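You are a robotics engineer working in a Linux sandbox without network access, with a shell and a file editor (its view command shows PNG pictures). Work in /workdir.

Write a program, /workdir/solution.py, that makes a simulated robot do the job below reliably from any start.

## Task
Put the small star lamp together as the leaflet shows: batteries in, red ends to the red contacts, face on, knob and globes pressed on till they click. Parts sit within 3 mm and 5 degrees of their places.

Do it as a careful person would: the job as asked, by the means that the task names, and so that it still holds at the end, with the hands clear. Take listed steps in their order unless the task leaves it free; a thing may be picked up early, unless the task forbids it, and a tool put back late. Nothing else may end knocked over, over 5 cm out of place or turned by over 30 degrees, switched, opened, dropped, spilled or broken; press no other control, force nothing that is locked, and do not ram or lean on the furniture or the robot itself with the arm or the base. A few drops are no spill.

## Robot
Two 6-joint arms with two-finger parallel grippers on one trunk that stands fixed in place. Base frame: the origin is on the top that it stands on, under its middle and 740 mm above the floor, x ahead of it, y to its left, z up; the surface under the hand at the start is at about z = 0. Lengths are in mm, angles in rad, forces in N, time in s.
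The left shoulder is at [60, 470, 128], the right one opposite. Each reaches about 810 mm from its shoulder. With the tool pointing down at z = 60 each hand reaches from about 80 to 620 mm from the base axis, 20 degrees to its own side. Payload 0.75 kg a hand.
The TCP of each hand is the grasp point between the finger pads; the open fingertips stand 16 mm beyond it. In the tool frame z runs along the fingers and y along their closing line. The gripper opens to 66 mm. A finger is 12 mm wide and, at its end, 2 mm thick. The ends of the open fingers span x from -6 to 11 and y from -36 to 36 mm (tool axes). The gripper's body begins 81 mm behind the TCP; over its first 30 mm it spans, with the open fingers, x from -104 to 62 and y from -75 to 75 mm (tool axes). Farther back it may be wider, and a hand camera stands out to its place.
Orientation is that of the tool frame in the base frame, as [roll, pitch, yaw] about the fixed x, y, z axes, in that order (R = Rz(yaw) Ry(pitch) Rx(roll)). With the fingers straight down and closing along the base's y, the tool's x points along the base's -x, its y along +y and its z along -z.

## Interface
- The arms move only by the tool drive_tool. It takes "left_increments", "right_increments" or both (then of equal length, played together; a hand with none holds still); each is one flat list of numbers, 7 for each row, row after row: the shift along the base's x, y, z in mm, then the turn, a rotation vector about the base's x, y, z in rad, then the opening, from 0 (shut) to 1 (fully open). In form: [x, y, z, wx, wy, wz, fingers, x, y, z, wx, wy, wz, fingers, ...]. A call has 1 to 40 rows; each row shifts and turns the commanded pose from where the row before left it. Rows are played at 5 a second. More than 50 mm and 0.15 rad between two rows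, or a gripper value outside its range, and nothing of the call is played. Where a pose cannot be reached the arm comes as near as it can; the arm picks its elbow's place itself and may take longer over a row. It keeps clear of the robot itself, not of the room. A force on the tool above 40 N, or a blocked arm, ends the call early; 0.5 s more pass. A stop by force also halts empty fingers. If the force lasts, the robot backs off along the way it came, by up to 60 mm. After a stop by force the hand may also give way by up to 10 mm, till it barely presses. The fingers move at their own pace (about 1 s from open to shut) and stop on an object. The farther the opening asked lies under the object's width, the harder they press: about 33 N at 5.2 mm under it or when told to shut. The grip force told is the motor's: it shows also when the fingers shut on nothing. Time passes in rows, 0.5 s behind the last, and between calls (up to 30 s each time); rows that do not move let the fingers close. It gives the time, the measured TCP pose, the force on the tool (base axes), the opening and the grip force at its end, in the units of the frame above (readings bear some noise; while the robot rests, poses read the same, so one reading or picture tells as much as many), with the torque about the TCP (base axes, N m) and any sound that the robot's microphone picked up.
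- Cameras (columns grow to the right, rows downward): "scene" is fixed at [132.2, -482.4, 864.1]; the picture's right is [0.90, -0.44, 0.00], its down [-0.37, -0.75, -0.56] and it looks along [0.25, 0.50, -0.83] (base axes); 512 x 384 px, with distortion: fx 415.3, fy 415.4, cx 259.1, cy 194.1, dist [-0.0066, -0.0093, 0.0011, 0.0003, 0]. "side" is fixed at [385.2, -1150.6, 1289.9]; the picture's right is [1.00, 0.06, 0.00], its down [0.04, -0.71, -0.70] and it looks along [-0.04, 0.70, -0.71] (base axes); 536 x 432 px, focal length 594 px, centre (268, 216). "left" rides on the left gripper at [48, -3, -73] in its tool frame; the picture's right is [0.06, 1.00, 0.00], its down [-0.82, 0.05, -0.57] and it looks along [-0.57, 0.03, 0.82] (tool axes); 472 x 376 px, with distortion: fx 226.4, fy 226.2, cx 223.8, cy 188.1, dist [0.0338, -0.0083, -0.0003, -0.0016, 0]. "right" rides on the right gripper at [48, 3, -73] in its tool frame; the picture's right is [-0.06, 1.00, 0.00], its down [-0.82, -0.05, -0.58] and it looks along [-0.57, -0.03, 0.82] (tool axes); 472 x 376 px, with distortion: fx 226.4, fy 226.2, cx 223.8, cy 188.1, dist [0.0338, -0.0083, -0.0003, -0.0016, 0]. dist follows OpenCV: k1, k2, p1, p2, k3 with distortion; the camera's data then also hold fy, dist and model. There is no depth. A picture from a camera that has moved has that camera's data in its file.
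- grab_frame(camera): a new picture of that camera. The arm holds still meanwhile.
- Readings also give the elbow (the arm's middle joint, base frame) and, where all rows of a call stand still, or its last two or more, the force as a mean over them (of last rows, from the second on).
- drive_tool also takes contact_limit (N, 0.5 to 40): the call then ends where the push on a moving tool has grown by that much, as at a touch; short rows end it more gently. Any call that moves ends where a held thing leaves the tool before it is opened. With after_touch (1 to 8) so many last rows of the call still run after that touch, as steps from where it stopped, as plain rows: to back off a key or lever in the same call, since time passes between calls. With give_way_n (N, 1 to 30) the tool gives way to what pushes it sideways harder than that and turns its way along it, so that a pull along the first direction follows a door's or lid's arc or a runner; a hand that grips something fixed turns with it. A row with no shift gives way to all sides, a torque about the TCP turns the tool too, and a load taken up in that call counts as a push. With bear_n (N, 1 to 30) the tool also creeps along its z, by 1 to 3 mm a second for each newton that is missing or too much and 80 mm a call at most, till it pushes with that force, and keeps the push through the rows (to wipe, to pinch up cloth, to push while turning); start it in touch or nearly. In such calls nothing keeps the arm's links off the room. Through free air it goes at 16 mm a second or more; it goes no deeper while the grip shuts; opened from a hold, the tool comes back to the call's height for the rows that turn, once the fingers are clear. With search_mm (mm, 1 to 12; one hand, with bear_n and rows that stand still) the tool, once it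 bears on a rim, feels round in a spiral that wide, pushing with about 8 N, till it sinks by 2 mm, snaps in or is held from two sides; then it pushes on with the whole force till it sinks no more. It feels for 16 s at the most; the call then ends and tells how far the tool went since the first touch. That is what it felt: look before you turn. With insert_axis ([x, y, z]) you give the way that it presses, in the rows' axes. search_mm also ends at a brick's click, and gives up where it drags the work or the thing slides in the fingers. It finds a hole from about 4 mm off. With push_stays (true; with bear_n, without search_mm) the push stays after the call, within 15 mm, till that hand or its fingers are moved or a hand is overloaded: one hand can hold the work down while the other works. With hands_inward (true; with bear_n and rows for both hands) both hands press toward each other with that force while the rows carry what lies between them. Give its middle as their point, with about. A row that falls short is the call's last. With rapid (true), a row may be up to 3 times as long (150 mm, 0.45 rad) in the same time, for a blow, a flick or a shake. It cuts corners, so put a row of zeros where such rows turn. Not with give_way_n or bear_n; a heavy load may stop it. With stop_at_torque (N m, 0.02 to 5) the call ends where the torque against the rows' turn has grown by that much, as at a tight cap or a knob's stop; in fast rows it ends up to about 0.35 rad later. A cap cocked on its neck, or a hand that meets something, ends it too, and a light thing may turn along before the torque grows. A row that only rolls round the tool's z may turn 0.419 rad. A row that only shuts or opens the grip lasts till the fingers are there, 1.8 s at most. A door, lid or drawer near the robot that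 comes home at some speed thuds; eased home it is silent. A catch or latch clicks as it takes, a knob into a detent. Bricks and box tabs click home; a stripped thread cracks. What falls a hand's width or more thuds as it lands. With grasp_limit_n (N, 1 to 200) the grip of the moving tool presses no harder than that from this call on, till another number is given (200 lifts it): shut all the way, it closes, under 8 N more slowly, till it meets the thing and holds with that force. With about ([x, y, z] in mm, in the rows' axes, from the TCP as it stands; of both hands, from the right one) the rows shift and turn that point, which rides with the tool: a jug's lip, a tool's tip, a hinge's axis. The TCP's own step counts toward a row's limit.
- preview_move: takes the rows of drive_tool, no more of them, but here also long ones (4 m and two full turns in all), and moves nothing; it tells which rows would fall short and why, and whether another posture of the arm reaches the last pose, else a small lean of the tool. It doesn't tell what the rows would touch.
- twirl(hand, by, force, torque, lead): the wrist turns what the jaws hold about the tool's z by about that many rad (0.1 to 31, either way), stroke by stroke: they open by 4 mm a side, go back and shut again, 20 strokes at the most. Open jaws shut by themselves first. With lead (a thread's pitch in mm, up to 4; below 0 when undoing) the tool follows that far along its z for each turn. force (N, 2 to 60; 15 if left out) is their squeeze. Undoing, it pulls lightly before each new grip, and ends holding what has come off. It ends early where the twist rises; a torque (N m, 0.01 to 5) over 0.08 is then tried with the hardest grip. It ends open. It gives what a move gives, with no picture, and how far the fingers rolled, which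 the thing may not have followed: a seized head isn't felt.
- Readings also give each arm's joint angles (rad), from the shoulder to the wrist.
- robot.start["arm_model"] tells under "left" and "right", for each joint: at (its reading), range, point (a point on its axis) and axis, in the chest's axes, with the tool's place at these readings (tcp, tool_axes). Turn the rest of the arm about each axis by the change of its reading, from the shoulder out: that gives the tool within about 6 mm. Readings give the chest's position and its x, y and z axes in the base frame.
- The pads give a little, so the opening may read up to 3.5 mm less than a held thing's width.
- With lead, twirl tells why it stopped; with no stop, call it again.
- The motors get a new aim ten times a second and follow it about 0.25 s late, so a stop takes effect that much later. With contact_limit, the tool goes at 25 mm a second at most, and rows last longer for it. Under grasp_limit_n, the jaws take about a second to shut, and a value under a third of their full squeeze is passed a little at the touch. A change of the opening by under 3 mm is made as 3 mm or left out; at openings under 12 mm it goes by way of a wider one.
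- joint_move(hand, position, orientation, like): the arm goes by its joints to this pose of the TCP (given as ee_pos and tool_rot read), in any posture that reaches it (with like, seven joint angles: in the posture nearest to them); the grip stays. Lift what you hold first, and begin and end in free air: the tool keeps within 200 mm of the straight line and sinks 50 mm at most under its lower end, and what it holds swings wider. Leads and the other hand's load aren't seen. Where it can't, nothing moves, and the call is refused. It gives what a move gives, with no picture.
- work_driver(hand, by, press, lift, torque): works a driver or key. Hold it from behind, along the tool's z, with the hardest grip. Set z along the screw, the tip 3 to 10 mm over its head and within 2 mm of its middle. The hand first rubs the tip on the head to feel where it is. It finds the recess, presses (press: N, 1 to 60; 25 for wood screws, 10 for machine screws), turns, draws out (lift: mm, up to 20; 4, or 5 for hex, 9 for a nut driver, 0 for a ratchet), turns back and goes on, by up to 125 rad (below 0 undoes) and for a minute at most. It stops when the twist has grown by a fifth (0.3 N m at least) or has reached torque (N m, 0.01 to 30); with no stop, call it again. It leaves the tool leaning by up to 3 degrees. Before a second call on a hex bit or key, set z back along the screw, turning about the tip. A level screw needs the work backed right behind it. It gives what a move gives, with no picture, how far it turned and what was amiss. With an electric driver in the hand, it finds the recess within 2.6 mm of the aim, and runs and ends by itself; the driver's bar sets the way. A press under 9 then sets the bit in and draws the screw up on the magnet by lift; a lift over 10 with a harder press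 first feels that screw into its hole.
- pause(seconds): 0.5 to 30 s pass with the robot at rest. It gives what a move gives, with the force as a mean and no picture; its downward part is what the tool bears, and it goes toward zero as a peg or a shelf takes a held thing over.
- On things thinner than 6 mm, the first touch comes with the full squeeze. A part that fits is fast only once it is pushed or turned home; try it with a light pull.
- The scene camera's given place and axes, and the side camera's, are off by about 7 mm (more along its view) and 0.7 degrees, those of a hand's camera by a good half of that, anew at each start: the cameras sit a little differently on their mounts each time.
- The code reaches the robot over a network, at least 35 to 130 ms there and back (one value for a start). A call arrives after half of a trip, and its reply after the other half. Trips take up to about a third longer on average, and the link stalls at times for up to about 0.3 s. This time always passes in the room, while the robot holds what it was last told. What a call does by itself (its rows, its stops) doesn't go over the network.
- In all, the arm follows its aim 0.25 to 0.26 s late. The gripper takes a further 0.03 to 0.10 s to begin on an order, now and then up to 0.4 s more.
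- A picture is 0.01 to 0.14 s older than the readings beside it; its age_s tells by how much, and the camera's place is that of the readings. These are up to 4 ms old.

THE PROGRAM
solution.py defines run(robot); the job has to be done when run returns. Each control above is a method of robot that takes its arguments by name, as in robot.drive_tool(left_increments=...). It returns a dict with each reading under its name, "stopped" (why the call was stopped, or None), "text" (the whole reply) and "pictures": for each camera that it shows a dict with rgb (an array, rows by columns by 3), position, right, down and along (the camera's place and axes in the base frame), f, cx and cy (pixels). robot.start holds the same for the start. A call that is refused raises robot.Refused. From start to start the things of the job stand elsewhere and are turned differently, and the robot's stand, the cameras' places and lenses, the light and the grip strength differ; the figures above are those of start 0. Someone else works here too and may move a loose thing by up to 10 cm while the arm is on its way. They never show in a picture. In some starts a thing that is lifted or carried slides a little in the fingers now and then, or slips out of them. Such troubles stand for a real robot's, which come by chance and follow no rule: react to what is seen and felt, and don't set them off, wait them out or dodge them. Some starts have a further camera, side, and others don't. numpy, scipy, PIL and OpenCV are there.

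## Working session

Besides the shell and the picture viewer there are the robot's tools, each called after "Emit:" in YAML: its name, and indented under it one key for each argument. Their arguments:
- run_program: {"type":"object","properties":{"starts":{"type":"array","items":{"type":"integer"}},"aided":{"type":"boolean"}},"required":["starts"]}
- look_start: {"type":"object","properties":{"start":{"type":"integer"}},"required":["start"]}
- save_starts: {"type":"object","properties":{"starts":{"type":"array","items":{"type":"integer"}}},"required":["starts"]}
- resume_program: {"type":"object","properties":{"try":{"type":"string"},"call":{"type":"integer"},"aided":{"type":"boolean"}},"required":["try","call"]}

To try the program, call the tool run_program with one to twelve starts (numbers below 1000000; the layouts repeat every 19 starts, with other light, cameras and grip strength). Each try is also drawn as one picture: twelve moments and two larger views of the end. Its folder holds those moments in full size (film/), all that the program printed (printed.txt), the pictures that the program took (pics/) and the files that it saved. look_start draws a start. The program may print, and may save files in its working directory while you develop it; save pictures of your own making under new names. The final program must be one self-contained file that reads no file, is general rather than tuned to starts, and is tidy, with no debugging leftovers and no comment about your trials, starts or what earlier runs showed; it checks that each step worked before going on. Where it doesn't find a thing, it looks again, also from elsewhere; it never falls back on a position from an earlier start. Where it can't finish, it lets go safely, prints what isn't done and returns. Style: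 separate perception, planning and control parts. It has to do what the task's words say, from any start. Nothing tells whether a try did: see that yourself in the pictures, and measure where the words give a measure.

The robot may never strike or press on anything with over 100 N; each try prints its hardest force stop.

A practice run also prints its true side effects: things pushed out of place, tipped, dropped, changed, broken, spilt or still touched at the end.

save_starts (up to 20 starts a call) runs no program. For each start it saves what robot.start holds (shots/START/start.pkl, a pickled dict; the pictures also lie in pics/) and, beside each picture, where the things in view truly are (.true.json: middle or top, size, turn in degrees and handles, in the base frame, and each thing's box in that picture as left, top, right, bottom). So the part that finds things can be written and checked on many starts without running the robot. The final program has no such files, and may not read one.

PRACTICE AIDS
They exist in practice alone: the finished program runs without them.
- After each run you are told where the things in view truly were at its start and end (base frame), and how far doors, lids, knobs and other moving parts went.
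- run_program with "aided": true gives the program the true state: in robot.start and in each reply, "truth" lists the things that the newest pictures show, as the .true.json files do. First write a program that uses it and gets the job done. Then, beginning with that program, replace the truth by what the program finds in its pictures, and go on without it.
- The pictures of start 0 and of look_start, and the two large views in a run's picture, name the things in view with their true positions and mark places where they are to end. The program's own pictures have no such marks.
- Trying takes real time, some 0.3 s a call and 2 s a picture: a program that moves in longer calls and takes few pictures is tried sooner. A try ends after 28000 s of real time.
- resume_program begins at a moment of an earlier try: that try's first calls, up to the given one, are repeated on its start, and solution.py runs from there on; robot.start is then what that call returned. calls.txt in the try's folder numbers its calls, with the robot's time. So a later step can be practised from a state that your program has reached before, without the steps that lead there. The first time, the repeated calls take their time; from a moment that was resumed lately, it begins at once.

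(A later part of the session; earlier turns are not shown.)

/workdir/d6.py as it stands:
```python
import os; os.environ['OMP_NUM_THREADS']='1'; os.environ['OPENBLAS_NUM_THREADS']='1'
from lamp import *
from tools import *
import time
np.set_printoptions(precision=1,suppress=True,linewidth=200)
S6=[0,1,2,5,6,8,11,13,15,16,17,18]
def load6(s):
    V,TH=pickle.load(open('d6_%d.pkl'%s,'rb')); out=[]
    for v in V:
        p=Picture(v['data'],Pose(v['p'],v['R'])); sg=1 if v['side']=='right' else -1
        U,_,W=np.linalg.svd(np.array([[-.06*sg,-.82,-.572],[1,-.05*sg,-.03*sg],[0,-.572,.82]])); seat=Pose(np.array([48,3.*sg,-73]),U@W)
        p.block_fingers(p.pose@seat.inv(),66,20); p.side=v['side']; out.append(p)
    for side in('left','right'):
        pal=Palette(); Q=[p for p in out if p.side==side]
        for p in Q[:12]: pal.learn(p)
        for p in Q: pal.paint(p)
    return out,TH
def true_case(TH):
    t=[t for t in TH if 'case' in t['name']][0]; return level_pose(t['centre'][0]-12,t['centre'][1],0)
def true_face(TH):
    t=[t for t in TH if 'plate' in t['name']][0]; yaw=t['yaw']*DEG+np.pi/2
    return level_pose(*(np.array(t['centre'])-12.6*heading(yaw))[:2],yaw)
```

```bash
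cd /workdir; cat src/g_plan.py
```

```text
# ======================================================================
# Planning: grips, places, routes and views
# ======================================================================

FINGERTIP = np.array([3.5, 0, 16.4])        # midway between the fingertips, in the tool frame
FAR, NEAR, LIFT, ARRIVAL = 95, 42, 45, 55   # how far off a hand looks, lifts a part and arrives with it
TOO_TIGHT = 50                              # a pose that costs more than this isn't used
EXTRA_MOVE = 6                              # the cost of having to set a part down and take it again
FAILED = 7                                  # what a pose costs more each time that it hasn't worked
YAWS = np.arange(24) * 15 * DEG


def grip_pose(point, axes, depth):
    """The tool's pose with this point between the pads, depth behind the fingertips."""
    return Pose(point - axes @ (FINGERTIP - depth * Z), axes)


def tool_for(kind, held, goal, axes):
    """The tool's pose, turned no more than needed from these axes, that brings a held part to its goal."""
    if kind == "face":
        return goal @ held.inv()
    axes = righting(axes @ held.R @ KINDS[kind].axis, goal.R @ KINDS[kind].axis) @ axes
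    return Pose(goal.p - axes @ held.p, axes)


def stacked(poses):
    return np.array([pose.p for pose in poses]), np.array([pose.R for pose in poses])


def hand_points(opening):
    """Points on a hand, in the tool frame, and the room that each wants round it."""
    fingers = [[x, side * (opening / 2 + thick), FINGERTIP[2] - back] for back in (0, 7, 15, 26, 40, 60)
               for x in np.linspace(-1.5 - 0.36 * back, 9 + 0.2 * back, 2 + (back > 20))
               for thick in (1, 2.5 + 0.4 * back)[back == 0:] for side in (-1, 1)]
    outline = ((-104, 40), (-70, 55), (-35, 75), (0, 75), (35, 75), (62, 45))
    body = [[x, y * half, z] for x, half in outline for y in (-1, -0.5, 0, 0.5, 1) for z in (-81, -130)
            if z == -81 or abs(y) == 1]
    camera = [[x, y, -68] for x in (36, 62) for y in (-20, 20)]
    points = np.array(fingers + body + camera)
    return points, 2 + 0.13 * np.minimum(FINGERTIP[2] - points[:, 2], 100)


def load_points(kind, held):
    """The same for a held part."""
    own = star_edges(FACE_STAR, 0, 4)[0] if kind == "face" else np.vstack(
        [KINDS[kind].balls[:, :3] + 0.9 * KINDS[kind].balls[:, 3:] * way for way in (X, -X, Y, -Y, Z, -Z)])
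    return held(own), np.full(len(own), 2.0)


def squeeze(distances, margins):
    """0 with twice the wanted room, 20 with 0.6 of it, and rising on from there."""
    return 20 * np.square(np.maximum(2 - (distances / margins).min(-1), 0) / 1.4)


def lean(axes):
    """How far a tool is from pointing straight down."""
    return np.arccos(np.clip(-axes[..., 2, 2], -1, 1))


@dataclass(eq=False)
class Grip:
    tool: Pose
    held: Pose          # the part in the tool frame
    opening: float      # of the fingers on their way in and out
    width: float        # that they should read when shut on it
    seats: bool         # whether the part can be put into its seat like this
    cost: float
    arm: object = None


@dataclass(eq=False)
class Move:
    part: Part
    grip: Grip
    goal: Pose          # of the part
    seat: Seat          # None where the part is only set down
    cost: float


def ways_to_grip(part):
    def grip(axes, depth, opening, width, seats, point=part.pose.p, own_axes=part.pose.R):
        tool = grip_pose(point, axes, depth - sink * np.sin(lean(axes)))
        cost = 1.5 * (lean(axes) / 0.6) ** 2 + 4 * (opening < width + 12)
        return Grip(tool, tool.inv() @ Pose(pose.p, own_axes), opening, width, seats, cost)

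    def leaning(yaws, pitches, rolls=(0,)):
        return [tool_axes(yaw, pitch * DEG, roll * DEG) for yaw in yaws for pitch in pitches for roll in rolls]

    pose, sink = part.pose, 0 if part.kind == "globe" else 4      # a leaning fingertip's corner goes deeper
    if part.kind == "battery":
        level = spin(2, pose.yaw) @ spin(1, -np.arcsin(pose.R[2, 0]))
        rolled = [level @ spin(0, roll * DEG) for roll in (-36, -24, -12, 0, 12, 24, 36)]
        return ([grip(own @ axes, 1, 66, 48.8, True, own_axes=own)
                 for own in rolled for axes in leaning((-np.pi / 2, np.pi / 2), (0,))]
                + [grip(own @ axes, 2, 30, 13, False, own_axes=own)
                   for own in rolled[1:-1] for axes in leaning((0, np.pi), (-30, -15, 0, 15, 30))])
    if part.kind == "face":
        return [grip(pose.R @ axes, 4.5, 40, 22.4, True, pose(15 * Z)) for axes in leaning(YAWS, (-10, 0, 10))]
    if part.lying:
        yaws = bearing(pose.R[:, 2]) + np.array([-14, 0, 14, 166, 180, 194]) * DEG
        return [grip(axes, depth, opening, 25.8, False) for depth, opening, roll in ((6, 42, 10), (4.5, 35, 17))
                for axes in leaning(yaws, (-35, -28, -14, 0, 14, 28, 42, 49), (-roll, 0, roll))
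                if abs(axes[:, 1] @ pose.R[:, 2]) < 0.3]
    depth, opening, width = (3, 36, 16.8) if part.kind == "knob" else (6, 44, 25.8)
    return [grip(axes, depth, opening, width, lean(axes) < 0.15) for opening in (opening, width + 10)
            for axes in leaning(YAWS, (-30, -18, -8, 0, 8, 18, 30))]


class Planner:
    """Chooses among poses by their cost: strain on the joints, nearness to things, earlier failures."""

    def __init__(self, scene, arms):
        self.scene, self.arms = scene, arms
        self.shunned = []       # tool poses that didn't work, with what that adds to their cost

    def crowding(self, arm, q, p, axes, opening, part=None, held=None, spare=0.0):
        """The cost of a hand's nearness to things, but for the part that it goes for or holds."""
        points, margins = hand_points(opening)
        if held:
            points, margins = joined((points, margins), load_points(part.kind, held))
        points, margins = p[:, None] + points @ np.swapaxes(axes, -1, -2), margins + spare
        elbow, wrist = arm.kin.links(q)[:2]
        forearm = wrist[:, None] + (elbow - wrist)[:, None] * np.array([0, 0.3])[:, None]
        return (squeeze(points[..., 2], margins) + squeeze(self.scene.part_distance(points, part), margins)
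                + squeeze(self.scene.fixed_distance(points), margins + 1)
                + squeeze(self.scene.fixed_distance(forearm) - 30, 12))

    def pose_cost(self, arm, p, axes, opening, backs=(0,), lifts=(), part=None):
        """The cost of tool poses, with those drawn back and lifted from them."""
        places = [p - back * axes[..., 2] for back in backs] + [p + lift * Z for lift in lifts]
        joints = [arm.calibration.readings(place, axes) for place in places]
        cost = np.max([arm.kin.strain(q) for q in joints], 0) + 0.1 * np.abs(joints[0][:, 5])
        for pose, penalty in self.shunned:
            cost += penalty * ((np.linalg.norm(p - pose.p, axis=1) < 15) & (np.sum(axes * pose.R, (1, 2)) > 2.87))
        crowding = np.zeros(len(p))
        for place, q in zip(places, joints):
            fit = cost + crowding < TOO_TIGHT
            if fit.any():
                crowding[fit] = np.maximum(crowding[fit], self.crowding(arm, q[fit], place[fit], axes[fit], opening, part))
        return np.where(cost + crowding < TOO_TIGHT, cost + crowding, np.inf)

    def grips(self, part, original=None):
        """The ways that either arm can take a part, best first; original is where it is noted as lying."""
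        ways, found = ways_to_grip(part), []
        for arm, opening in itertools.product(self.arms, {way.opening for way in ways}):
            some = [way for way in ways if way.opening == opening]
            costs = self.pose_cost(arm, *stacked([way.tool for way in some]), opening, (0, 22, 55, FAR), (LIFT,),
                                   original or part)
            found += [replace(way, arm=arm, cost=way.cost + cost) for way, cost in zip(some, costs) if cost < np.inf]
        return sorted(found, key=lambda grip: grip.cost)

    def _place_cost(self, part, grip, goals, backs, lifts):
        p, axes = stacked(goals)
        back = grip.held.inv()
        p, axes = p + axes @ back.p, axes @ back.R
        return self.pose_cost(grip.arm, p, axes, grip.opening, backs, lifts, part) + 1.5 * (lean(axes) / 0.6) ** 2

    def seat_move(self, part, grips):
        """The best move that takes a part straight to an open seat, or None."""
        yaws = YAWS if part.kind in ("knob", "globe") else [0.0]
        options = [(seat, self.scene.case @ seat.pose @ level_pose(0, 0, yaw))
                   for seat in self.scene.open_seats(part.kind) for yaw in yaws]
        best, tried = None, []
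        for grip in (grip for grip in grips if grip.seats):
            key = grip.arm, tuple(np.round(grip.held.R[:, 2] if len(yaws) > 1 else grip.held.R.ravel(), 1))
            if key not in tried and (best is None or grip.cost < best.cost):
                tried.append(key)
                lift = max(ARRIVAL, KINDS[part.kind].entry + 30)
                costs = grip.cost + self._place_cost(part, grip, [goal for _, goal in options], (0,), (lift,))
                if costs.min() < (best.cost if best else np.inf):
                    seat, goal = options[costs.argmin()]
                    best = Move(part, grip, goal, seat, costs.min())
        return best

    def _reach(self, arm, points):
        """The strain of coming straight down on these points."""
        axes = tool_axes(bearing(points - arm.kin.shoulder))
        return np.maximum(*[arm.kin.strain(arm.calibration.readings(points + z * Z, axes)) for z in (15, 70)])

    def spots(self, part, arm, count=10):
        """Bare, roomy, shaded spots where this arm can leave a part for an arm that reaches its seat."""
        scene = self.scene
        points = ground_grid(WORKSPACE[0] + 110, WORKSPACE[1] - 100, 30, 8).reshape(-1, 3)
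        room = np.minimum(scene.fixed_distance(points), scene.part_distance(points * [1, 1, 0], part))
        room = np.minimum(room, apart(points, scene.case.p) - 100) - {"battery": 15, "face": 105}.get(part.kind, 0)
        seats = scene.case([seat.pose.p for seat in scene.open_seats(part.kind)])
        onward = np.min([self._reach(other, points) + self._reach(other, seats).min() for other in self.arms], 0)
        cost = (np.minimum(onward, 20) + np.minimum(self._reach(arm, points), 3) + 2 * scene.room.glare(points)
                + 4 * ramp(room, 85, 30) ** 2 + (apart(points, part.pose.p) + apart(points, scene.case.p)) / 250)
        cost[(room < 30) | (apart(points, arm.kin.shoulder) > 660)] = np.inf
        chosen = []
        while len(chosen) < count and cost.min() < np.inf:
            chosen.append((points[cost.argmin()] * [1, 1, 0], cost.min()))
            cost += 1.5 * (apart(points, chosen[-1][0]) < 50) + np.where(apart(points, chosen[-1][0]) < 1, np.inf, 0)
        return chosen

    @staticmethod
    def _stand_cost(grip):
        """What it costs the hand, low over a bare table, to stand a globe up with this grip."""
        tool = level_pose(0, 0, 0, CAP_END) @ grip.held.inv()
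        points, margins = hand_points(grip.opening)
        return squeeze(tool(points)[:, 2], margins) + 1.5 * (lean(tool.R) / 0.6) ** 2

    def _standing_costs(self, globe, goals):
        """For a globe laid down at each of these goals, the least cost of a grip that stands it up."""
        grips = [grip for grip in ways_to_grip(Part("globe", goals[0]))
                 if abs(grip.held.R[1, 2]) < 0.01 and grip.cost + self._stand_cost(grip) < 5.5]
        return np.min([self._stand_cost(grip) + self._place_cost(globe, replace(grip, arm=arm), goals, (0, 40, FAR), ())
                       for grip in grips for arm in self.arms], 0)

    def set_down_moves(self, part, grips, upright):
        """For each of these grips, the best moves to a few spots on the table."""
        moves = []
        for arm in self.arms:
            own = [grip for grip in grips if grip.arm is arm]
            spots = self.spots(part, arm) if own else []
            if not spots:
                continue
            goals = [level_pose(*spot[:2], yaw, KINDS[part.kind].rest) if upright else
                     lying_globe(spot + BALL_RADIUS * Z, yaw) for spot, _ in spots for yaw in YAWS]
            ahead = EXTRA_MOVE + np.repeat([cost for _, cost in spots], len(YAWS))
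            if not upright:
                ahead += EXTRA_MOVE + 4 + self._standing_costs(part, goals)
            for grip in own:
                costs = (grip.cost + ahead + self._place_cost(part, grip, goals, (0, NEAR), (LIFT,))).reshape(len(spots), -1)
                for _ in range(3):
                    i, k = np.unravel_index(costs.argmin(), costs.shape)
                    if costs[i, k] < np.inf:
                        moves.append(Move(part, grip, goals[i * len(YAWS) + k], None, costs[i, k]))
                    costs[i] += 1
                    costs[:, np.abs(wrap(YAWS - YAWS[k])) < 1] += 1.5
        return sorted(moves, key=lambda move: move.cost)

    def _onward_cost(self, move):
        """The cost of seating a part from where a move leaves it upright."""
        onward = self.seat_move(move.part, self.grips(Part(move.part.kind, move.goal), move.part))
        return onward.cost if onward else 2 * TOO_TIGHT + apart(move.goal.p, self.scene.case.p) / 20

    def next_move(self, part):
        """The best next move for a part: to its seat, or to where it can be taken better. None if none."""
        grips = self.grips(part)
        crooked = part.kind != "face" and self.scene.on_lamp(part)      # it comes straight on the table
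        moves = [move for move in [self.seat_move(part, grips)] if move and not crooked]
        if moves and moves[0].cost < EXTRA_MOVE + 3:
            return moves[0]
        able = grips[:3]
        if part.lying:
            able = sorted((grip for grip in grips if self._stand_cost(grip) < TOO_TIGHT / 2),
                          key=lambda grip: grip.cost + self._stand_cost(grip))[:4]
        for move in self.set_down_moves(part, able, upright=True)[:5]:
            if all(move.cost < other.cost for other in moves):
                moves.append(replace(move, cost=move.cost + self._onward_cost(move)))
        if part.lying and all(move.cost > 3 * EXTRA_MOVE + 4 for move in moves):
            moves += self.set_down_moves(part, grips[:3], upright=False)
        return min(moves, key=lambda move: move.cost, default=None)

    def easiest(self, parts):
        """These parts in the order in which to try them; one that is already on its way comes first."""
        def effort(part):
            costs = [grip.cost + (self._stand_cost(grip) if part.lying else 0) for grip in self.grips(part)]
            failures = sum(apart(pose.p, part.pose.p) < 25 for pose, penalty in self.shunned if penalty < TOO_TIGHT)
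            return (min(costs + [TOO_TIGHT]) + 10 * failures + 60 * ramp(part.score, 0.3, LEAST_SCORE)
                    - 30 * (part.score == 1))
        return sorted(parts, key=effort) if len(parts) > 1 else parts

    def route(self, arm, target, part=None, held=None):
        """Joint positions that lead the hand, with what it holds, clear of things to the target."""
        def raised(pose, heights):
            joints = [arm.joints_for(pose.shifted(height * Z)) for height in heights]
            return [[]] + [[q] for q in joints if arm.kin.strain(q) < np.inf]

        def crowding(q):
            return self.crowding(arm, q, *arm.calibration.tools(q), arm.width, part, held, spare=9)

        start, end, here = arm.q, arm.joints_for(target), arm.pose
        hub = arm.kin.inverse(arm.kin.shoulder * [1, 1, 0] + 340 * heading((start[0] + end[0]) / 2) + 240 * Z, DOWN)
        hub[5] = (start[5] + end[5]) / 2
        routes = [[start, *up, *via, *over, end] for up in raised(here, (45, 100))
                  for via in ([], [hub]) for over in raised(target, (45, 100))]
        paths = [np.vstack([arm.joint_path(a, b, 25) for a, b in zip(route, route[1:])]) for route in routes]
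        given, best = crowding(np.array([start, end])).max(), (np.inf, None)
        for length, k in sorted((0.05 * len(path) + 0.3 * len(routes[k]), k) for k, path in enumerate(paths)):
            if length < best[0]:
                best = min(best, (length + max(crowding(paths[k]).max() - given, 0), k))
        return routes[best[1]][1:] if best[0] < 2 * TOO_TIGHT else None

    def _free_poses(self, arm, poses):
        costs = self.pose_cost(arm, *stacked(poses), FULL_OPENING)
        return [pose for pose, cost in zip(poses, costs) if cost < 8]

    @staticmethod
    def _tour(arm, poses):
        """The poses in an order with short ways between them."""
        left, tour, q = list(poses), [], arm.q
        while left:
            tour.append(left.pop(np.argmin([np.abs((arm.joints_for(pose) - q) * [3, 3, 2, 1, 1, 1]).max() for pose in left])))
            q = arm.joints_for(tour[-1])
        return tour

    def views_of(self, arm, point, count, distances=(200, 270)):
        """Poses that look at one point from postures as unlike as can be."""
        seat = arm.calibration.seat()
        poses = self._free_poses(arm, [
            Pose(point - axes @ (seat.p + distance * unit([-0.25, 0, 0.97])), axes) for distance in distances
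            for axes in (tool_axes(yaw, pitch * DEG, roll * DEG)
                         for yaw in YAWS[::2] for pitch in (-35, -15, 5, 25) for roll in (-25, 0, 25))])
        if not poses:
            return []
        joints = arm.calibration.readings(*stacked(poses)) * [2, 2, 1, 2, 2, 0.6]
        chosen = [np.argmin([lean(pose.R) + 0.1 * abs(q[5]) for pose, q in zip(poses, joints)])]
        while len(chosen) < min(count, len(poses)):
            chosen.append(np.linalg.norm(joints[:, None] - joints[chosen], axis=2).min(1).argmax())
        return self._tour(arm, [poses[k] for k in chosen])

    def survey_views(self, centre, radius, pictures, variant=0):
        """For each arm, poses that add to these pictures until the table round a point, and the air
        over it, have been seen several times."""
        def worth(picture):
            return np.r_[0.3 * ramp(view_worth(picture, ground), 0.12, 0.45), 0.2 * picture.sees(air) * Room.below(picture, air)]

        ground = ground_grid(*WORKSPACE, 30).reshape(-1, 3)
        ground = ground[(apart(ground, centre) < radius) & (rod_distance(ground, self.scene.body) > 0)]
        air = ground[::2 if variant == 0 else len(ground)] + 170 * Z
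        stations = np.vstack([ground_grid(WORKSPACE[0] + 130 + 23 * variant % 70, WORKSPACE[1] - 100, 70, z).reshape(-1, 3)
                              for z in (215, 370)])
        options = [(arm, pose) for arm in self.arms for pose in self._free_poses(arm, [arm.parked] + [
            Pose(station, tool_axes(yaw + variant, pitch * DEG)) for station in stations
            if apart(station, centre) < radius + 150 and apart(station, arm.kin.shoulder) < 620
            for yaw in YAWS[::3] for pitch in (-15, 15)])]
        gains = np.float32([worth(arm.last_picture.moved(pose @ arm.calibration.seat())) for arm, pose in options])
        wanted = np.r_[np.full(len(ground), 0.7), np.full(len(air), 0.5)] - sum(map(worth, pictures))
        chosen = []
        while options and len(chosen) < 24:
            totals = np.minimum(gains, wanted.clip(0)) @ wanted.clip(0)
            if totals.max() < min(1.0, 0.01 * len(ground)):
                break
            chosen.append(options[totals.argmax()])
            wanted -= gains[totals.argmax()]
            gains[[np.linalg.norm(pose.p - chosen[-1][1].p) < 50 for _, pose in options]] *= 0.3
        return {arm: self._tour(arm, [pose for owner, pose in chosen if owner is arm]) for arm in self.arms}
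```

```bash
cd /workdir; cat src/i_arm.py src/f_scene.py; cat rv.py; cat devrun.py
```

```text
# ======================================================================
# Control: one arm
# ======================================================================

class Setback(Exception):
    """A step didn't work out; the message says which."""


class Arm:
    """Moves one hand to true poses, making up for the joints' sag and friction."""

    SAG = np.array([0, 0.65, 0.55, 0.38, 0.62, 0]) * DEG            # per unit of lever
    DRAG = np.array([0.19, 0.25, 0.40, 0.09, 0.07, 0.18]) * DEG     # a sliding joint's lag
    DRAG_BY_LOAD = np.array([0, 0.26, 0, 0, 0, 0]) * DEG
    PLAY = np.array([0.05, 0.06, 0.06, 0.12, 0.08, 0.5]) * DEG      # errors not worth correcting
    STIFFNESS = np.array([43, 265, 227, 10.4, 37, 10.4]) * 1000     # N mm per rad

    def __init__(self, robot, side):
        self.robot, self.side, self.reply = robot, side, robot.start
        self.kin = Kinematics(robot.start["arm_model"][side], np.array(robot.start["chest position"]))
        data = robot.start["pictures"][side]
        u, _, v = np.linalg.svd(np.column_stack([data["right"], data["down"], data["along"]]))
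        self.calibration = Calibration(self.kin, self.reading.inv() @ Pose(np.array(data["position"]), u @ v))
        self.palette, self.last_picture, self.mask_margin = Palette(), None, 26
        self.parked = Pose(self.kin.shoulder * [1, 0.92, 0] + [270, 0, 245], DOWN)
        self.snapped = False        # whether a click has been heard since this was cleared
        self.grip = min(1.0, self.width / FULL_OPENING)
        self.way = np.sign(self.kin.levers(self.q).round(1))        # how each joint moved last
        self.aim = self.kin.forward(self.q + self._lead(self.q, 0 * self.way))
        lean = np.cross(self.aim.R[:, 2], -Z)
        if np.linalg.norm(lean) < 3 * DEG:
            self.aim = self.aim.nudged(np.r_[0, 0, 0, lean])

    @property
    def reading(self):
        return Pose(np.array(self.reply[self.side + "_ee_pos"], float),
                    Rotation.from_euler("xyz", self.reply[self.side + "_tool_rot"]).as_matrix())

    @property
    def q(self):
        """The joint readings, blended from the pose reading and the joints' own."""
        reading = self.reading
        by_pose = self.kin.inverse(reading.p, reading.R)
        own = np.delete(self.reply[self.side + "_joint angles"], 2)
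        own = np.where(np.abs(own - by_pose) < np.abs(own + by_pose), own, -own)
        scaled = self.kin.jacobian(by_pose) / np.repeat([0.13, 0.1 * DEG], 3)[:, None]
        trust = np.eye(6) / (0.04 * DEG) ** 2
        return by_pose + np.linalg.solve(scaled.T @ scaled + trust, trust @ wrap(own - by_pose))

    @property
    def pose(self):
        return self.calibration.tool(self.q)

    @property
    def width(self):
        return self.reply[self.side + "_gripper_width"]

    @property
    def force(self):
        return np.array(self.reply.get(self.side + "_mean force", self.reply[self.side + "_force"]))

    def joints_for(self, pose):
        return self.calibration.readings(pose.p, pose.R)

    def _listen(self, reply):
        self.snapped |= any(sound in str(reply.get("heard")) for sound in ("snap", "click"))

    def look(self):
        reply = self.robot.grab_frame(camera=self.side)
        self._listen(reply)
        data = reply["pictures"][self.side]
        picture = Picture(data, self.pose @ self.calibration.seat(), self.q)
        picture.block_fingers(self.pose, self.width, self.mask_margin)
        self.palette.learn(picture)
        self.palette.paint(picture)
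        self.last_picture = picture
        return picture

    def placed(self, picture):
        """One of this hand's pictures, with the camera where the calibration now has it."""
        return picture.moved(self.calibration.tool(picture.joints) @ self.calibration.seat())

    def _lead(self, q, way):
        """How far a joint's aim has to be from where it is to come to rest."""
        levers = self.kin.levers(q)
        return way * (self.DRAG + self.DRAG_BY_LOAD * np.abs(levers)) - self.SAG * levers

    def _play(self, aims, hold):
        """Sends the aim through these poses, then holds it for some rows."""
        rows = []
        for aim in aims:
            step = self.aim.step_to(aim)
            parts = int(max(np.linalg.norm(step[:3]) / 48, np.linalg.norm(step[3:]) / 0.145)) + 1
            rows += [[*step / parts, self.grip]] * parts
            self.aim = aim
        rows += [[0, 0, 0, 0, 0, 0, self.grip]] * hold
        for first in range(0, len(rows), 40):
            self.reply = self.robot.drive_tool(**{self.side + "_increments": np.ravel(rows[first:first + 40]).tolist()})
            self._listen(self.reply)
            if self.reply["stopped"] or "out of reach" in self.reply["text"]:
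                self.aim = self.kin.forward(self.q + self._lead(self.q, 0 * self.way))
                raise Setback(f"the {self.side} arm was stopped: {self.reply['stopped'] or 'out of reach'}")

    def can_reach(self, poses):
        """Whether the robot itself finds that the hand can go through these poses."""
        joints = [self.q] + [self.joints_for(pose) for pose in poses]
        aims = [self.aim] + [self.kin.forward(a + share * (b - a)) for a, b in zip(joints, joints[1:])
                             for share in (0.25, 0.5, 0.75, 1)]
        rows = [[*a.step_to(b), self.grip] for a, b in zip(aims, aims[1:])]
        reply = self.robot.preview_move(**{self.side + "_increments": np.ravel(rows).tolist()})
        return "every row is in reach" in reply["text"]

    def follow(self, path, hold=2, afresh=False):
        """Takes the joints along a path of readings; unless afresh, the present lag is carried on."""
        last = self.q
        bias = 0 if afresh else wrap(self.kin.inverse(self.aim.p, self.aim.R) - last) - self._lead(last, self.way)
        aims = []
        for q in path:
            self.way = np.where(np.abs(q - last) > 0.04 * DEG, np.sign(q - last), self.way)
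            last = np.where(np.abs(q - last) > 0.04 * DEG, q, last)
            aims.append(self.kin.forward(last + self._lead(last, self.way) + bias))
        self._play(aims, hold)

    def joint_path(self, start, end, stride=36.0):
        a, b = self.kin.forward(start), self.kin.forward(end)
        turned = max(np.abs(end - start).max(), np.linalg.norm(a.step_to(b)[3:]))
        count = int(max(np.linalg.norm(b.p - a.p) / stride, turned / (stride * 0.0033))) + 1
        return start + np.linspace(0, 1, count + 1)[1:, None] * (end - start)

    def straight_path(self, start, end, stride=20.0):
        step = start.step_to(end)
        count = int(max(np.linalg.norm(step[:3]) / stride, np.linalg.norm(step[3:]) / (stride * 0.005))) + 1
        return np.array([self.joints_for(start.nudged(step * k / count)) for k in range(1, count + 1)])

    def swing(self, q, hold=2):
        self.follow(self.joint_path(self.q, q), hold, afresh=True)

    def slide(self, pose, stride=20.0, hold=2):
        self.follow(self.straight_path(self.pose, pose, stride), hold)

    def settle(self, pose, across=0.8, along=1.5, tries=7):
        """Corrects the position until it is this near across and along the vertical."""
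        for _ in range(tries):
            miss = self.pose.step_to(pose)
            if np.hypot(*miss[:2]) < across and abs(miss[2]) < along and np.linalg.norm(miss[3:]) < 1.3 * DEG:
                return
            q = self.q
            step = self.joints_for(pose) - q
            self.follow([q + 0.85 * step * (np.abs(step) > self.PLAY)], 3)

    def set_fingers(self, opening):
        grip = float(np.clip(opening / FULL_OPENING, 0, 1))
        if grip != self.grip:
            self.grip = grip
            self._play([], 3)

    def press(self, home, trial):
        """Presses straight down, harder and harder, until a click or until it is clear that none will come.

        home is the height that the tool should reach; trial is the force, in N, that should get it nearly there.
        """
        aim = self.kin.inverse(self.aim.p, self.aim.R)
        give = self.kin.jacobian(self.q)[:3].T @ -Z / self.STIFFNESS
        for force in (7, 15, 20, 25, 30, 35, 40, 45):
            self._play([self.kin.forward(aim + force * give)], 3)
            if self.snapped or self.force[2] > 31 or (force >= trial and self.pose.p[2] > home + 4.5):
                break
        above = self.pose.p[2] - home
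        self._play([self.kin.forward(aim + 3 * give)], 2)
        return above


# ======================================================================
# Perception: what is known of the scene
# ======================================================================

class Room:
    """Where other things may stand: all space, less that through which the table has been seen."""

    LOW, CELL, SIZE = np.array([-140.0, -650.0, 5.0]), 10, (90, 131, 29)

    def __init__(self):
        self.cells = np.float32(self.LOW + self.CELL * np.moveaxis(np.indices(self.SIZE), 0, -1))
        self.seen, self.clear = np.zeros((2, *self.SIZE), np.float32)
        self.glaring = np.zeros(self.SIZE[:2], np.float32)
        self.field = None

    @staticmethod
    def below(picture, points):
        """Which points the camera looks down on steeply enough to have the table behind them."""
        return picture.pose.p[2] - points[..., 2] > 20 + 0.7 * apart(points, picture.pose.p)

    def carve(self, picture):
        steep = self.below(picture, self.cells)
        pixels = picture.project(self.cells[steep])
        shown = picture.open_at(pixels)
        self.seen[steep] += shown
        self.clear[steep] += shown & (sample(cv2.erode(picture.paint[..., WOOD], np.ones((3, 3))), pixels) > 200)
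        ground = picture.project(self.cells[:, :, 0])
        self.glaring += steep[:, :, 0] * picture.open_at(ground) * sample(picture.glare, ground)

    def build(self, centre, known):
        """Makes the distance field; known marks the columns that hold a thing with a model of its own.

        What hasn't been seen is taken to be low near the work and tall behind it, and to stand
        upright or lean back on a foot that hides the table.
        """
        x, z = self.cells[..., 0], self.cells[..., 2]
        tallest = np.select([x < -40, x > centre[0] + 200, apart(self.cells, centre) < 330], [0, 270, 120], 160)
        solid = (z < tallest) & (self.clear < np.maximum(1, np.where(z < 90, 0.3, 0.15) * self.seen)) & ~known[..., None]
        foot = self.clear[..., 0] <= 0.8 * self.seen[..., 0]
        solid[..., :9] = (solid[..., :9] | solid[..., 2:9].any(-1, keepdims=True)) & foot[..., None]
        for k in range(9, self.SIZE[2]):
            solid[..., k] &= solid[..., k - 1] | np.roll(solid[..., k - 1], k % 2, axis=0)
        outside, inside = ndimage.distance_transform_edt(~solid), ndimage.distance_transform_edt(solid)
        self.field = np.float32(self.CELL * np.where(solid, 1 - inside, outside))

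    def _read(self, grid, points):
        index = np.moveaxis((points - self.LOW)[..., :grid.ndim] / self.CELL, -1, 0)
        return ndimage.map_coordinates(grid, index, order=1, mode="nearest")

    def distance(self, points):
        return self._read(self.field, points) + np.maximum(points[..., 2] - self.cells[0, 0, -1, 2], 0)

    def glare(self, points):
        return self._read(ndimage.uniform_filter(self.glaring / (self.seen[..., 0] + 0.1), 5), points)


@dataclass(eq=False)
class Seat:
    kind: str
    pose: Pose          # of the part when it is home, in the case's frame
    filled: bool = False
    failures: int = 0


def lamp_seats(pictures, case):
    return ([Seat("battery", Pose(holder, spin(2, bearing(red_contact(pictures, case, holder))))) for holder in HOLDERS]
            + [Seat("face", level_pose(0, 0, 0, CASE_TOP)), Seat("knob", Pose(SPINDLE + KNOB_SEAT * Z, np.eye(3)))]
            + [Seat("globe", Pose(post + GLOBE_SEAT * Z, np.eye(3))) for post in POSTS])


def rod_distance(points, rods):
    """Distance to round-topped upright rods, given as rows of their top's centre and their radius."""
    x, y, z = np.moveaxis(np.float32(points), -1, 0)
    nearest = np.full(x.shape, 1e3, np.float32)
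    for a, b, top, radius in np.float32(rods):
        np.minimum(nearest, np.sqrt((x - a) ** 2 + (y - b) ** 2 + np.maximum(z - top, 0) ** 2) - radius, nearest)
    return nearest


def slab_distance(beyond, above):
    """Distance to an upright body, from that beyond its outline and that above its top."""
    return np.hypot(np.maximum(beyond, 0), np.maximum(above, 0)) + np.minimum(np.maximum(beyond, above), 0)


class Scene:
    """The case with its seats, the loose parts, the robot's own body and the room round them."""

    TRUNK = np.array([[0, 0, 45, 56], [0, 0, 110, 42], [0, 0, 2000, 24]])

    def __init__(self, shoulders):
        self.case, self.card, self.seats, self.parts, self.room = level_pose(300, 0, 0), None, [], [], Room()
        self.body = np.vstack([self.TRUNK, *[[[x, y, 140, 92], [x, y, -20, 112]] for x, y, _ in shoulders]])
        self.rebuild()

    @property
    def closed(self):
        return any(seat.filled for seat in self.seats if seat.kind == "face")

    def open_seats(self, kind):
        return [seat for seat in self.seats if seat.kind == kind and not seat.filled]

    def loose(self, kind):
        return [part for part in self.parts if part.kind == kind]

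    def seated(self):
        return [Part(seat.kind, self.case @ seat.pose) for seat in self.seats if seat.filled]

    def shape(self):
        """The edges of the lamp as far as it is built."""
        globes = [seat.pose.p for seat in self.seats if seat.filled and seat.kind == "globe"]
        shape = lamp_shape if self.closed else case_shape
        return hidden_by(shape, balls(globes, BALL_RADIUS)) if globes else shape

    def on_lamp(self, part):
        return star_distance(self.case.inv()(part.pose.p), CASE_STAR) < 0

    def find_loose(self, pictures, centre, radius):
        """The parts, of the kinds still wanted, that the pictures show on the table or on the lamp."""
        found = []
        for kind in {seat.kind for seat in self.seats if not seat.filled}:
            found += [part for part in find_parts(kind, pictures, centre, radius) if not self.on_lamp(part)]
            if kind != "face" and apart(centre, self.case.p) < radius + 100:
                for floor in [CASE_TOP + FACE_TOP] if self.closed else [4, 16] * (kind == "battery"):
                    found += filter(self.on_lamp, find_parts(kind, pictures, self.case.p, 115, floor))
                perched = [measure(Part(kind, (self.case @ seat.pose).shifted(height * Z)), pictures, (1.5, 1.5, 2))
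                           for seat in self.open_seats(kind) for height in (1, 6) if self.closed or kind == "battery"]
                found += [part for part in perched if part.score > SURE_SCORE]
        for face in [part for part in found if part.kind == "face"]:
            found = [part for part in found
                     if part is face or star_distance(face.pose.inv()(part.pose.p), FACE_STAR) > 0]
        return found

    def note(self, found, replaced):
        """Puts new finds in place of older ones, leaving out those that a surer find rules out."""
        self.parts = [part for part in self.parts if part not in replaced]
        for part in sorted(found, key=lambda part: -part.score):
            rivals = [other for other in self.parts + self.seated() if overlap(part, other)]
            if all(other.score < part.score for other in rivals):
                self.parts = [other for other in self.parts if other not in rivals] + [part]
        for kind in KINDS:
            spare = sorted(self.loose(kind), key=lambda part: -part.score)[len(self.open_seats(kind)):]
            self.parts = [part for part in self.parts if part not in spare or part.score > SURE_SCORE]

    def rebuild(self):
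        ground = self.room.cells[:, :, 0]
        known = (rod_distance(ground, self.body) < 25) | (self.part_distance(ground * [1, 1, 0]) < 14)
        known |= apart(ground, self.case.p) < 115
        self.room.build(self.case.p, known)

    def part_distance(self, points, without=None):
        """Distance to the lamp, the card and the loose parts."""
        parts = [part for part in self.parts if part is not without] + self.seated()
        rods = [balls(self.case(POSTS + 54 * Z), 5.5), balls(self.case(SPINDLE + 43 * Z), 4)] + [
            np.c_[part.pose(KINDS[part.kind].balls[:, :3]), KINDS[part.kind].balls[:, 3]] for part in parts]
        slabs = [(self.case, wall_distance, CASE_TOP)] + [
            (part.pose, lambda local: star_distance(local, FACE_STAR), FACE_TOP) for part in parts if part.kind == "face"]
        if self.card:
            rods.append(balls(self.card(CARD_PEGS), 3))
            slabs.append((self.card, card_distance, CARD_HALF[2]))
        rods, flat = np.vstack(rods), points.reshape(-1, 3)
        near = ((rods[:, :2] > flat[:, :2].min(0) - 90) & (rods[:, :2] < flat[:, :2].max(0) + 90)).all(1)
        nearest = rod_distance(points, rods[near])
        for pose, outline, top in slabs:
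            close = (apart(points, pose.p) < 200) & (points[..., 2] < pose.p[2] + top + 70)
            local = pose.inv()(points[close])
            nearest[close] = np.minimum(nearest[close], slab_distance(outline(local), local[:, 2] - top))
        return nearest

    def fixed_distance(self, points):
        """Distance to the robot's body and to the things that are none of the job's."""
        return np.minimum(rod_distance(points, self.body), self.room.distance(points))
"""look at a run"""
from d6 import *
import gzip,re
def folder(run): return sorted(glob.glob('/workdir/runs/%s*'%run))[0] if not run.startswith('/') else run
def rlog(run): return pickle.load(open(folder(run)+'/log.pkl','rb'))
def looks(run):
    L=rlog(run)['looks']; fs=sorted([f for f in glob.glob(folder(run)+'/pics/*.png') if not os.path.basename(f).startswith('000')],key=lambda f:int(os.path.basename(f).split('_')[0]))
    fs=fs[len(fs)-len(L):]
    for l,f in zip(L,fs): l['file']=f
    return {l['n']:l for l in L}
def job_of(run,name='end'): return pickle.load(gzip.open(folder(run)+'/%s.pkl.gz'%name))
def pic(l,job=None):
    p=Picture(dict(l['data'],rgb=im(l['file'])),Pose(l['p'],l['R']),l['q']); p.tool=Pose(*l['tool']); p.n=l['n']; p.side=l['side']
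    if job:
        a=[a for a in job.arms if a.side==l['side']][0]; p=a.placed(p); p.tool=a.calibration.tool(l['q'])
        p.block_fingers(p.tool,l['width'],4); a.palette.paint(p)
    return p
def show(run,ns,cols=3,scale=1,crop=None,out='v/a.png'):
    L=looks(run); ims=[]
    for n in ns:
        n=min(L,key=lambda k:abs(k-n)); a=im(L[n]['file'])
        if crop: a=a[crop[1]:crop[3],crop[0]:crop[2]]
        a=cv2.resize(np.ascontiguousarray(a),None,fx=scale,fy=scale,interpolation=cv2.INTER_CUBIC); cv2.putText(a,str(n),(3,14),0,0.5,(0,255,0),1); ims.append(a)
    save(out,grid(ims,cols))
if __name__=='__main__':
    import sys; show(sys.argv[1],[int(x) for x in sys.argv[2:]])
def survey_pics(run,name='survey1'):
    job=job_of(run,name); L=looks(run); n=[int(l.split()[0]) for l in open(folder(run)+'/trace.txt') if ' survey ' in l][0]
    return job,[pic(l,job) for k,l in L.items() if k<=n]
def crops(P,c,r=30,count=4,size=200,shape=None,pose=None):
    out=[]
    for p in best_views(P,np.array(c,float),22,count):
        u=p.project(np.array(c,float)); k=r*p.focal[0]/np.linalg.norm(p.pose.p-c)*1.15; M=np.array([[size/2/k,0,size/2-u[0]*size/2/k],[0,size/2/k,size/2-u[1]*size/2/k]])
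        a=cv2.warpAffine(p.rgb,M,(size,size),flags=cv2.INTER_CUBIC)
        if shape:
            for x in p.project(pose(shape(pose.inv()(p.pose.p))[0])): cv2.circle(a,tuple(np.int32(M@[*x,1])),1,(0,160,255),-1)
        out.append(a)
    return out
"""dev wrapper: traces the job and keeps what is needed to look at it afterwards"""
import os; os.environ['OMP_NUM_THREADS']='1'; os.environ['OPENBLAS_NUM_THREADS']='1'
import sys,pickle,time,traceback,resource,builtins,shutil,importlib.util
import numpy as np
np.set_printoptions(precision=1,suppress=True,linewidth=200)
shutil.copy('/workdir/lamp.py','lamp.py'); sys.path.insert(0,os.getcwd())
import lamp
from lamp import *
class Rec:
    def __init__(s,robot): s._r=robot; s.start=robot.start; s.Refused=robot.Refused; s.n=0; s.log=[]; s.last=None
    def __getattr__(s,n):
        f=getattr(s._r,n)
        def g(**kw):
            r=f(**kw); s.n+=1; s.last=r; s.log.append((s.n,n,kw,{k:v for k,v in r.items() if k!='pictures'}))
            if r.get('stopped') or r.get('heard') or (n=='preview_move' and 'every row' not in r['text']): T('  !',n,r.get('stopped'),r.get('heard'),r['text'][:300] if n=='preview_move' else '')
            return r
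        return g
R=None; F=None; LOOKS=[]
def T(*a): print(R.n,*a,file=F,flush=True)
def ang(R_): return '%d/%d'%(bearing(-R_[:,0])/DEG,lean(R_)/DEG)
def pp(p): return '%s(%d,%d,%.1f %s%.2f)'%(p.kind[0],*p.pose.p,'L ' if p.lying else '',p.score) if p else 'None'
def hook(owner,name,before=None,after=None):
    f=getattr(owner,name)
    def g(*a,**k):
        if before: before(*a,**k)
        r=f(*a,**k)
        if after: after(r,*a,**k)
        return r
    setattr(owner,name,g)
def dump_job(job,name):
    keep=[(a.robot,a.last_picture,a.reply) for a in job.arms]
    for a in job.arms: a.robot=None; a.last_picture=None; a.reply={k:v for k,v in a.reply.items() if k!='pictures'}
    import gzip; pickle.dump(job,gzip.open(name,'wb',1))
    for a,k in zip(job.arms,keep): a.robot,a.last_picture,a.reply=k
def play(robot,stop=None):
    global R,F
    R=Rec(robot); F=open('trace.txt','w'); t0=time.time()
    said=[]
    def say(*a):
        T('>>',*a); t=' '.join(map(str,a))
        if said.count(t)<2: builtins.print(R.n,t)
        said.append(t)
    lamp.print=say
    hook(Arm,'look',after=lambda r,a:LOOKS.append(dict(n=R.n,side=a.side,p=r.pose.p,R=r.pose.R,q=r.joints,tool=(a.pose.p,a.pose.R),width=a.width,margin=a.mask_margin,data={k:v for k,v in r.data.items() if k!='rgb'})))
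    hook(lamp,'sight_case',after=lambda r,*a:T('  sight %.2f'%(r.share if r else 0)))
    hook(Job,'calibrate',after=lambda r,j:T('calibrated',j.scene.case.p,[(len(a.calibration.sightings),float(np.sqrt((a.calibration.misses(a.calibration.terms,j.scene.case)**2).mean(1)).max().round(1))) for a in j.arms]))
    def surveyed(r,j,c,rad,*a):
        T('survey',c,rad,*map(pp,j.scene.parts)); dump_job(j,'survey%d.pkl.gz'%j.surveys)
        if stop=='survey': raise SystemExit
    hook(Job,'survey',after=surveyed)
    hook(Job,'make',before=lambda j,m:T('MOVE',pp(m.part),m.grip.arm.side,ang(m.grip.tool.R),'o%d c%.1f'%(m.grip.opening,m.grip.cost),'-> SEAT' if m.seat else '-> put',m.goal.p,ang((m.goal@m.grip.held.inv()).R),'c%.1f'%m.cost))
    hook(lamp,'track',after=lambda r,p,pic:T('  track',pp(r),r.pose.p-p.pose.p if r else ''))
    m0=lamp.measure
    def measure(part,pics,*a):
        r=m0(part,pics,*a)
        if sys._getframe(1).f_code.co_name in('pick','seat_battery','inspect','check_seats'): T('  measure',pp(r),r.pose.p-part.pose.p)
        return r
    lamp.measure=measure
    hook(lamp,'in_hand',after=lambda r,pic,tool,kind,held,loose:T('  hand','loose' if loose else 'tight',r[0].p,r[0].p-held.p,held.step_to(r[0])[3:]/DEG,'%.2f'%r[1]))
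    hook(lamp,'slide_in_hand',after=lambda r,*a:T('  SLID',r[:3],r[3:]/DEG) if r.any() else None)
    a0=lamp.align
    def align(pics,shape,pose,*a,**k):
        r=a0(pics,shape,pose,*a,**k)
        if sys._getframe(2).f_code.co_name=='follow_lamp': T('  lamp',r.pose.p-pose.p,'%.1f %.2f %d'%(wrap(r.pose.yaw-pose.yaw)/DEG,r.share,r.count))
        return r
    lamp.align=align
    hook(Arm,'settle',after=lambda r,a,P,**k:T('  settle',P.step_to(a.pose)[:3],(P.step_to(a.pose)[3:]/DEG)))
    hook(Arm,'set_fingers',after=lambda r,a,o:T('  fingers',o,a.width) if o==0 else None)
    hook(Arm,'press',after=lambda r,a,h,t:T('  press above %.1f'%r,a.snapped))
    hook(Planner,'route',after=lambda r,pl,a,*x:T('  route',a.side,None if r is None else len(r)) if r is None or len(r)>2 else None)
    job=Job(R)
    try: job.run()
    except SystemExit: pass
    except Exception: say(traceback.format_exc()[-1500:])
    finally:
        pickle.dump(dict(log=R.log,looks=LOOKS),open('log.pkl','wb')); dump_job(job,'end.pkl.gz')
        u=resource.getrusage(resource.RUSAGE_SELF); builtins.print('calls',R.n,'pics',len(LOOKS),'cpu %d'%u.ru_utime,'real %d'%(time.time()-t0),'MB',u.ru_maxrss//1024)
```

```bash
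cd /workdir; awk '$1>=160' runs/019_start36/trace.txt | cut -c1-420 | head -120; python3 rv.py 019_start36 170 176 179 197 203 206 254 256 284
```

```text
161   ! drive_tool None snap 
162   press above -0.0 True
166 MOVE b(571,-137,7.0 0.41) right -88/36 o66 c5.7 -> put [130.  30.   7.] 14/0 c15.5
166   route right 3
170   track b(571,-137,7.0 0.51) [ 0.2 -0.3  0. ]
172   measure b(572,-137,7.0 0.50) [0.2 0.2 0. ]
174   measure b(571,-137,7.0 0.45) [-0.3 -0.3  0. ]
182   settle [ 1.2 -1.5  1.2] [-0.  -0.2 -0.1]
183   fingers 0 0.0
184 >> the fingers missed a battery
193 survey [ 571.7 -137.9    7. ] 100 f(307,344,-1.0 0.59) g(330,-211,13.9 L 0.58) g(81,-194,13.9 L 0.58) g(157,-215,13.9 L 0.55) g(76,-103,13.9 L 0.44) g(279,-132,13.9 L 0.37) k(512,-267,7.0 0.30) g(338,-104,13.9 L 0.28) b(571,-106,7.0 0.36)
195 MOVE b(571,-106,7.0 0.36) right 82/36 o66 c42.6 -> put [130.  30.   7.] 15/0 c52.5
197   track b(571,-106,7.0 0.33) [-0.2 -0.1  0. ]
199   measure b(571,-106,7.0 0.41) [0.  0.5 0. ]
201   measure b(570,-107,7.0 0.39) [-0.9 -0.8  0. ]
209   settle [-1.6 -0.3 -0.2] [-0.   0.4 -0.3]
210   fingers 0 0.0
211 >> the fingers missed a battery
212   route right 3
223 survey [ 570.5 -107.1    7. ] 100 f(307,344,-1.0 0.59) g(330,-211,13.9 L 0.58) g(81,-194,13.9 L 0.58) g(157,-215,13.9 L 0.55) g(76,-103,13.9 L 0.44) g(279,-132,13.9 L 0.37) k(512,-267,7.0 0.30) g(338,-104,13.9 L 0.28) b(554,-104,7.0 0.35)
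225 MOVE b(554,-104,7.0 0.35) right -92/36 o66 c13.0 -> put [130.  30.   7.] 14/0 c22.8
228   track b(554,-104,7.0 0.32) [ 0.1 -0.2  0. ]
230   measure b(554,-104,7.0 0.40) [-0.1 -0.1  0. ]
232   measure b(553,-104,7.0 0.44) [-1.2  0.2  0. ]
238   settle [-0.3 -0.  -0.4] [ 0.1  0.2 -0.2]
239   fingers 0 48.6
240   hand tight [ 2.3  0.9 17.7] [-0.4  0.9  0.4] [-0.7 -0.   0.3] 0.97
240   hand loose [ 1.9  0.8 18.7] [-0.5 -0.1  1. ] [-0.2 -0.  -0.1] 0.94
241   route right 3
245   hand loose [ 2.4  0.7 18.2] [ 0.5 -0.1 -0.5] [1.2 0.  0.2] 1.00
247   settle [-0.7 -0.3  0.1] [-0.3 -0.1 -0. ]
252 MOVE b(129,29,7.0 1.00) left 14/0 o66 c0.2 -> SEAT [281.3  68.1  17. ] 0/0 c0.3
254   track b(122,27,7.0 0.46) [-6.7 -1.9  0. ]
256   measure b(121,27,7.0 0.00) [-1.2 -0.3  0. ]
256   track None 
256 >> a battery doesn't lie as it did
263 survey [122.6  27.7   7. ] 150 f(307,344,-1.0 0.59) g(330,-211,13.9 L 0.58) g(81,-194,13.9 L 0.58) g(157,-215,13.9 L 0.55) g(279,-132,13.9 L 0.37) k(512,-267,7.0 0.30) g(338,-104,13.9 L 0.28) g(76,-103,13.9 L 0.46) b(100,-49,7.0 0.42)
265 MOVE b(100,-49,7.0 0.42) left -24/12 o66 c13.1 -> SEAT [281.3  68.1  17. ] 0/0 c13.2
267   track b(100,-49,7.0 0.51) [0.5 0.1 0. ]
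269   measure b(100,-49,7.0 0.48) [-0.3  0.3  0. ]
271   measure b(100,-49,7.0 0.45) [ 0.1 -0.1  0. ]
273   settle [ 0.5 -0.6  0.6] [-0.1 -0.1  0.1]
274   fingers 0 49.0
275   hand tight [ 4.2  0.9 16.9] [ 0.3  0.9 -0. ] [ 0.4  0.  -0.1] 0.91
275   hand loose [ 4.5  1.  16.2] [ 0.3  0.1 -0.7] [-0.2  0.  -0.1] 0.94
280   hand loose [ 4.5  0.9 16.5] [-0.  -0.1  0.2] [ 0.8 -0.   0.1] 0.97
280   lamp [ 0.3 -2.   0.2] -0.2 0.84 134
280   lamp [ 0.3 -2.   0.2] -0.2 0.84 134
282   hand loose [ 4.4  0.9 16.5] [-0.1 -0.   0.3] [-0.  -0.  -0.2] 0.97
282   lamp [ 0.2 -0.3  0.1] 0.1 0.90 124
282   lamp [ 0.2 -0.3  0.1] 0.1 0.90 124
286   settle [ 0.4 -0.6  1. ] [-0.1 -0.2 -0.4]
289   settle [ 1.  -2.   3.9] [-0.8 -0.3  0.2]
290   ! drive_tool stopped in row 1 (left hand): the force on the tool passed its limit at 40 N (the readings are from after the stop); the commanded pose is now the measured one None 
290 >> the left arm was stopped: stopped in row 1 (left hand): the force on the tool passed its limit at 40 N (the readings are from after the stop); the commanded pose is now the measured one
341 survey [302.8  65.9   0. ] 570 g(81,-194,13.9 L 0.63) f(307,345,-0.7 0.61) g(330,-210,13.9 L 0.57) g(157,-215,13.9 L 0.51) g(76,-103,13.9 L 0.43) g(279,-132,13.9 L 0.33) g(338,-104,13.9 L 0.32) k(514,-267,7.0 0.31) b(282,68,24.4 0.29)
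344 MOVE b(282,68,24.4 0.29) left -5/1 o66 c0.1 -> put [130. 180.   7.] -75/0 c7.8
346   track b(281,67,24.4 0.41) [-1.  -0.4  0. ]
348   measure b(281,67,24.4 0.37) [-0.1 -0.6  0. ]
350   measure b(281,67,24.4 0.37) [ 0.1  0.5 -0. ]
352   settle [-0.7 -0.4 -0.6] [-0.1  0.3  0.1]
353   fingers 0 0.0
354 >> the fingers missed a battery
362 survey [281.6  67.8  24.4] 100 g(81,-194,13.9 L 0.63) f(307,345,-0.7 0.61) g(330,-210,13.9 L 0.57) g(157,-215,13.9 L 0.51) g(76,-103,13.9 L 0.43) g(279,-132,13.9 L 0.33) g(338,-104,13.9 L 0.32) k(514,-267,7.0 0.31) b(280,75,23.4 0.30) b(279,75,11.5 0.28)
365 MOVE b(280,75,23.4 0.30) left -176/0 o66 c0.2 -> put [130. 180.   7.] -75/0 c45.0
367   track b(282,75,23.4 0.46) [1.5 0.3 0. ]
369   measure b(282,75,23.4 0.46) [-0.  -0.5  0. ]
371   measure b(282,75,23.4 0.42) [-0.1  0.   0. ]
378   settle [-0.1  0.1  0.6] [-0.2 -0.1 -0.1]
379   fingers 0 52.8
380 >> the fingers missed a battery
387 survey [282.   75.4  23.4] 100 g(81,-194,13.9 L 0.63) f(307,345,-0.7 0.61) g(330,-210,13.9 L 0.57) g(157,-215,13.9 L 0.51) g(76,-103,13.9 L 0.43) g(279,-132,13.9 L 0.33) g(338,-104,13.9 L 0.32) k(514,-267,7.0 0.31) b(282,75,23.4 0.44) b(286,74,11.8 0.31)
389 MOVE b(282,75,23.4 0.44) left -5/24 o66 c6.2 -> put [130. 180.   7.] -75/0 c50.9
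391   track b(282,75,23.4 0.49) [ 0.1  0.6 -0. ]
393   measure b(282,75,23.4 0.36) [-0.3 -0.4  0. ]
395   measure b(282,75,23.4 0.44) [ 0.1 -0.1  0. ]
398   settle [ 0.6  0.4 -0.2] [-0.  0.  0.]
399   fingers 0 57.4
400 >> the fingers missed a battery
407 survey [282.7  75.2  23.4] 100 g(81,-194,13.9 L 0.63) f(307,345,-0.7 0.61) g(330,-210,13.9 L 0.57) g(157,-215,13.9 L 0.51) g(76,-103,13.9 L 0.43) g(279,-132,13.9 L 0.33) g(338,-104,13.9 L 0.32) k(514,-267,7.0 0.31) b(282,76,23.4 0.37) b(285,75,12.4 0.33)
409 MOVE b(282,76,23.4 0.37) left 0/1 o66 c7.1 -> put [130. 180.   7.] -75/0 c125.0
411   track b(282,76,23.4 0.49) [-0.3 -0.1  0. ]
413   measure b(282,77,23.4 0.41) [-0.   0.3 -0. ]
415   measure b(282,76,23.5 0.42) [ 0.1 -0.7  0. ]
423   settle [ 0.2  0.4 -0.8] [ 0.5  0.3 -0.3]
424   fingers 0 52.8
425 >> the fingers missed a battery
433 survey [282.2  76.5  23.5] 100 g(81,-194,13.9 L 0.63) f(307,345,-0.7 0.61) g(330,-210,13.9 L 0.57) g(157,-215,13.9 L 0.51) g(76,-103,13.9 L 0.43) g(279,-132,13.9 L 0.33) g(338,-104,13.9 L 0.32) k(514,-267,7.0 0.31) b(286,76,11.3 0.36) b(285,75,23.2 0.34)
436 MOVE b(285,75,23.2 0.34) left 175/24 o66 c4.9 -> put [130. 180.   7.] -75/0 c122.8
438   track b(281,76,23.2 0.28) [-3.1  0.3  0. ]
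440   measure b(281,75,23.2 0.17) [-0.1 -0.3 -0. ]
442   measure b(282,76,23.2 0.13) [ 0.1  0.2 -0. ]
445   settle [ 0.1 -0.3  0.7] [-0.1  0.  -0.5]
446   fingers 0 5.6
447 >> the fingers missed a battery
454 survey [282.   76.1  23.2] 100 g(81,-194,13.9 L 0.63) f(307,345,-0.7 0.61) g(330,-210,13.9 L 0.57) g(157,-215,13.9 L 0.51) g(76,-103,13.9 L 0.43) g(279,-132,13.9 L 0.33) g(338,-104,13.9 L 0.32) k(514,-267,7.0 0.31) b(282,76,10.7 0.36) b(278,78,22.5 0.35)
456 MOVE b(278,78,22.5 0.35) left -12/24 o66 c9.1 -> put [100. 120.   7.] -14/0 c54.2
458   track b(279,78,22.6 0.42) [0.6 0.1 0. ]
460   measure b(279,77,22.6 0.43) [ 0.5 -0.3 -0. ]
462   measure b(279,77,22.5 0.40) [-0.4 -0.1 -0. ]
463   settle [ 0.4  0.2 -0.3] [-0.2 -0.1 -0.2]
464   fingers 0 57.7
465 >> the fingers missed a battery
468 >> not done: battery, face, knob, globe, globe, globe, globe, globe, globe
```

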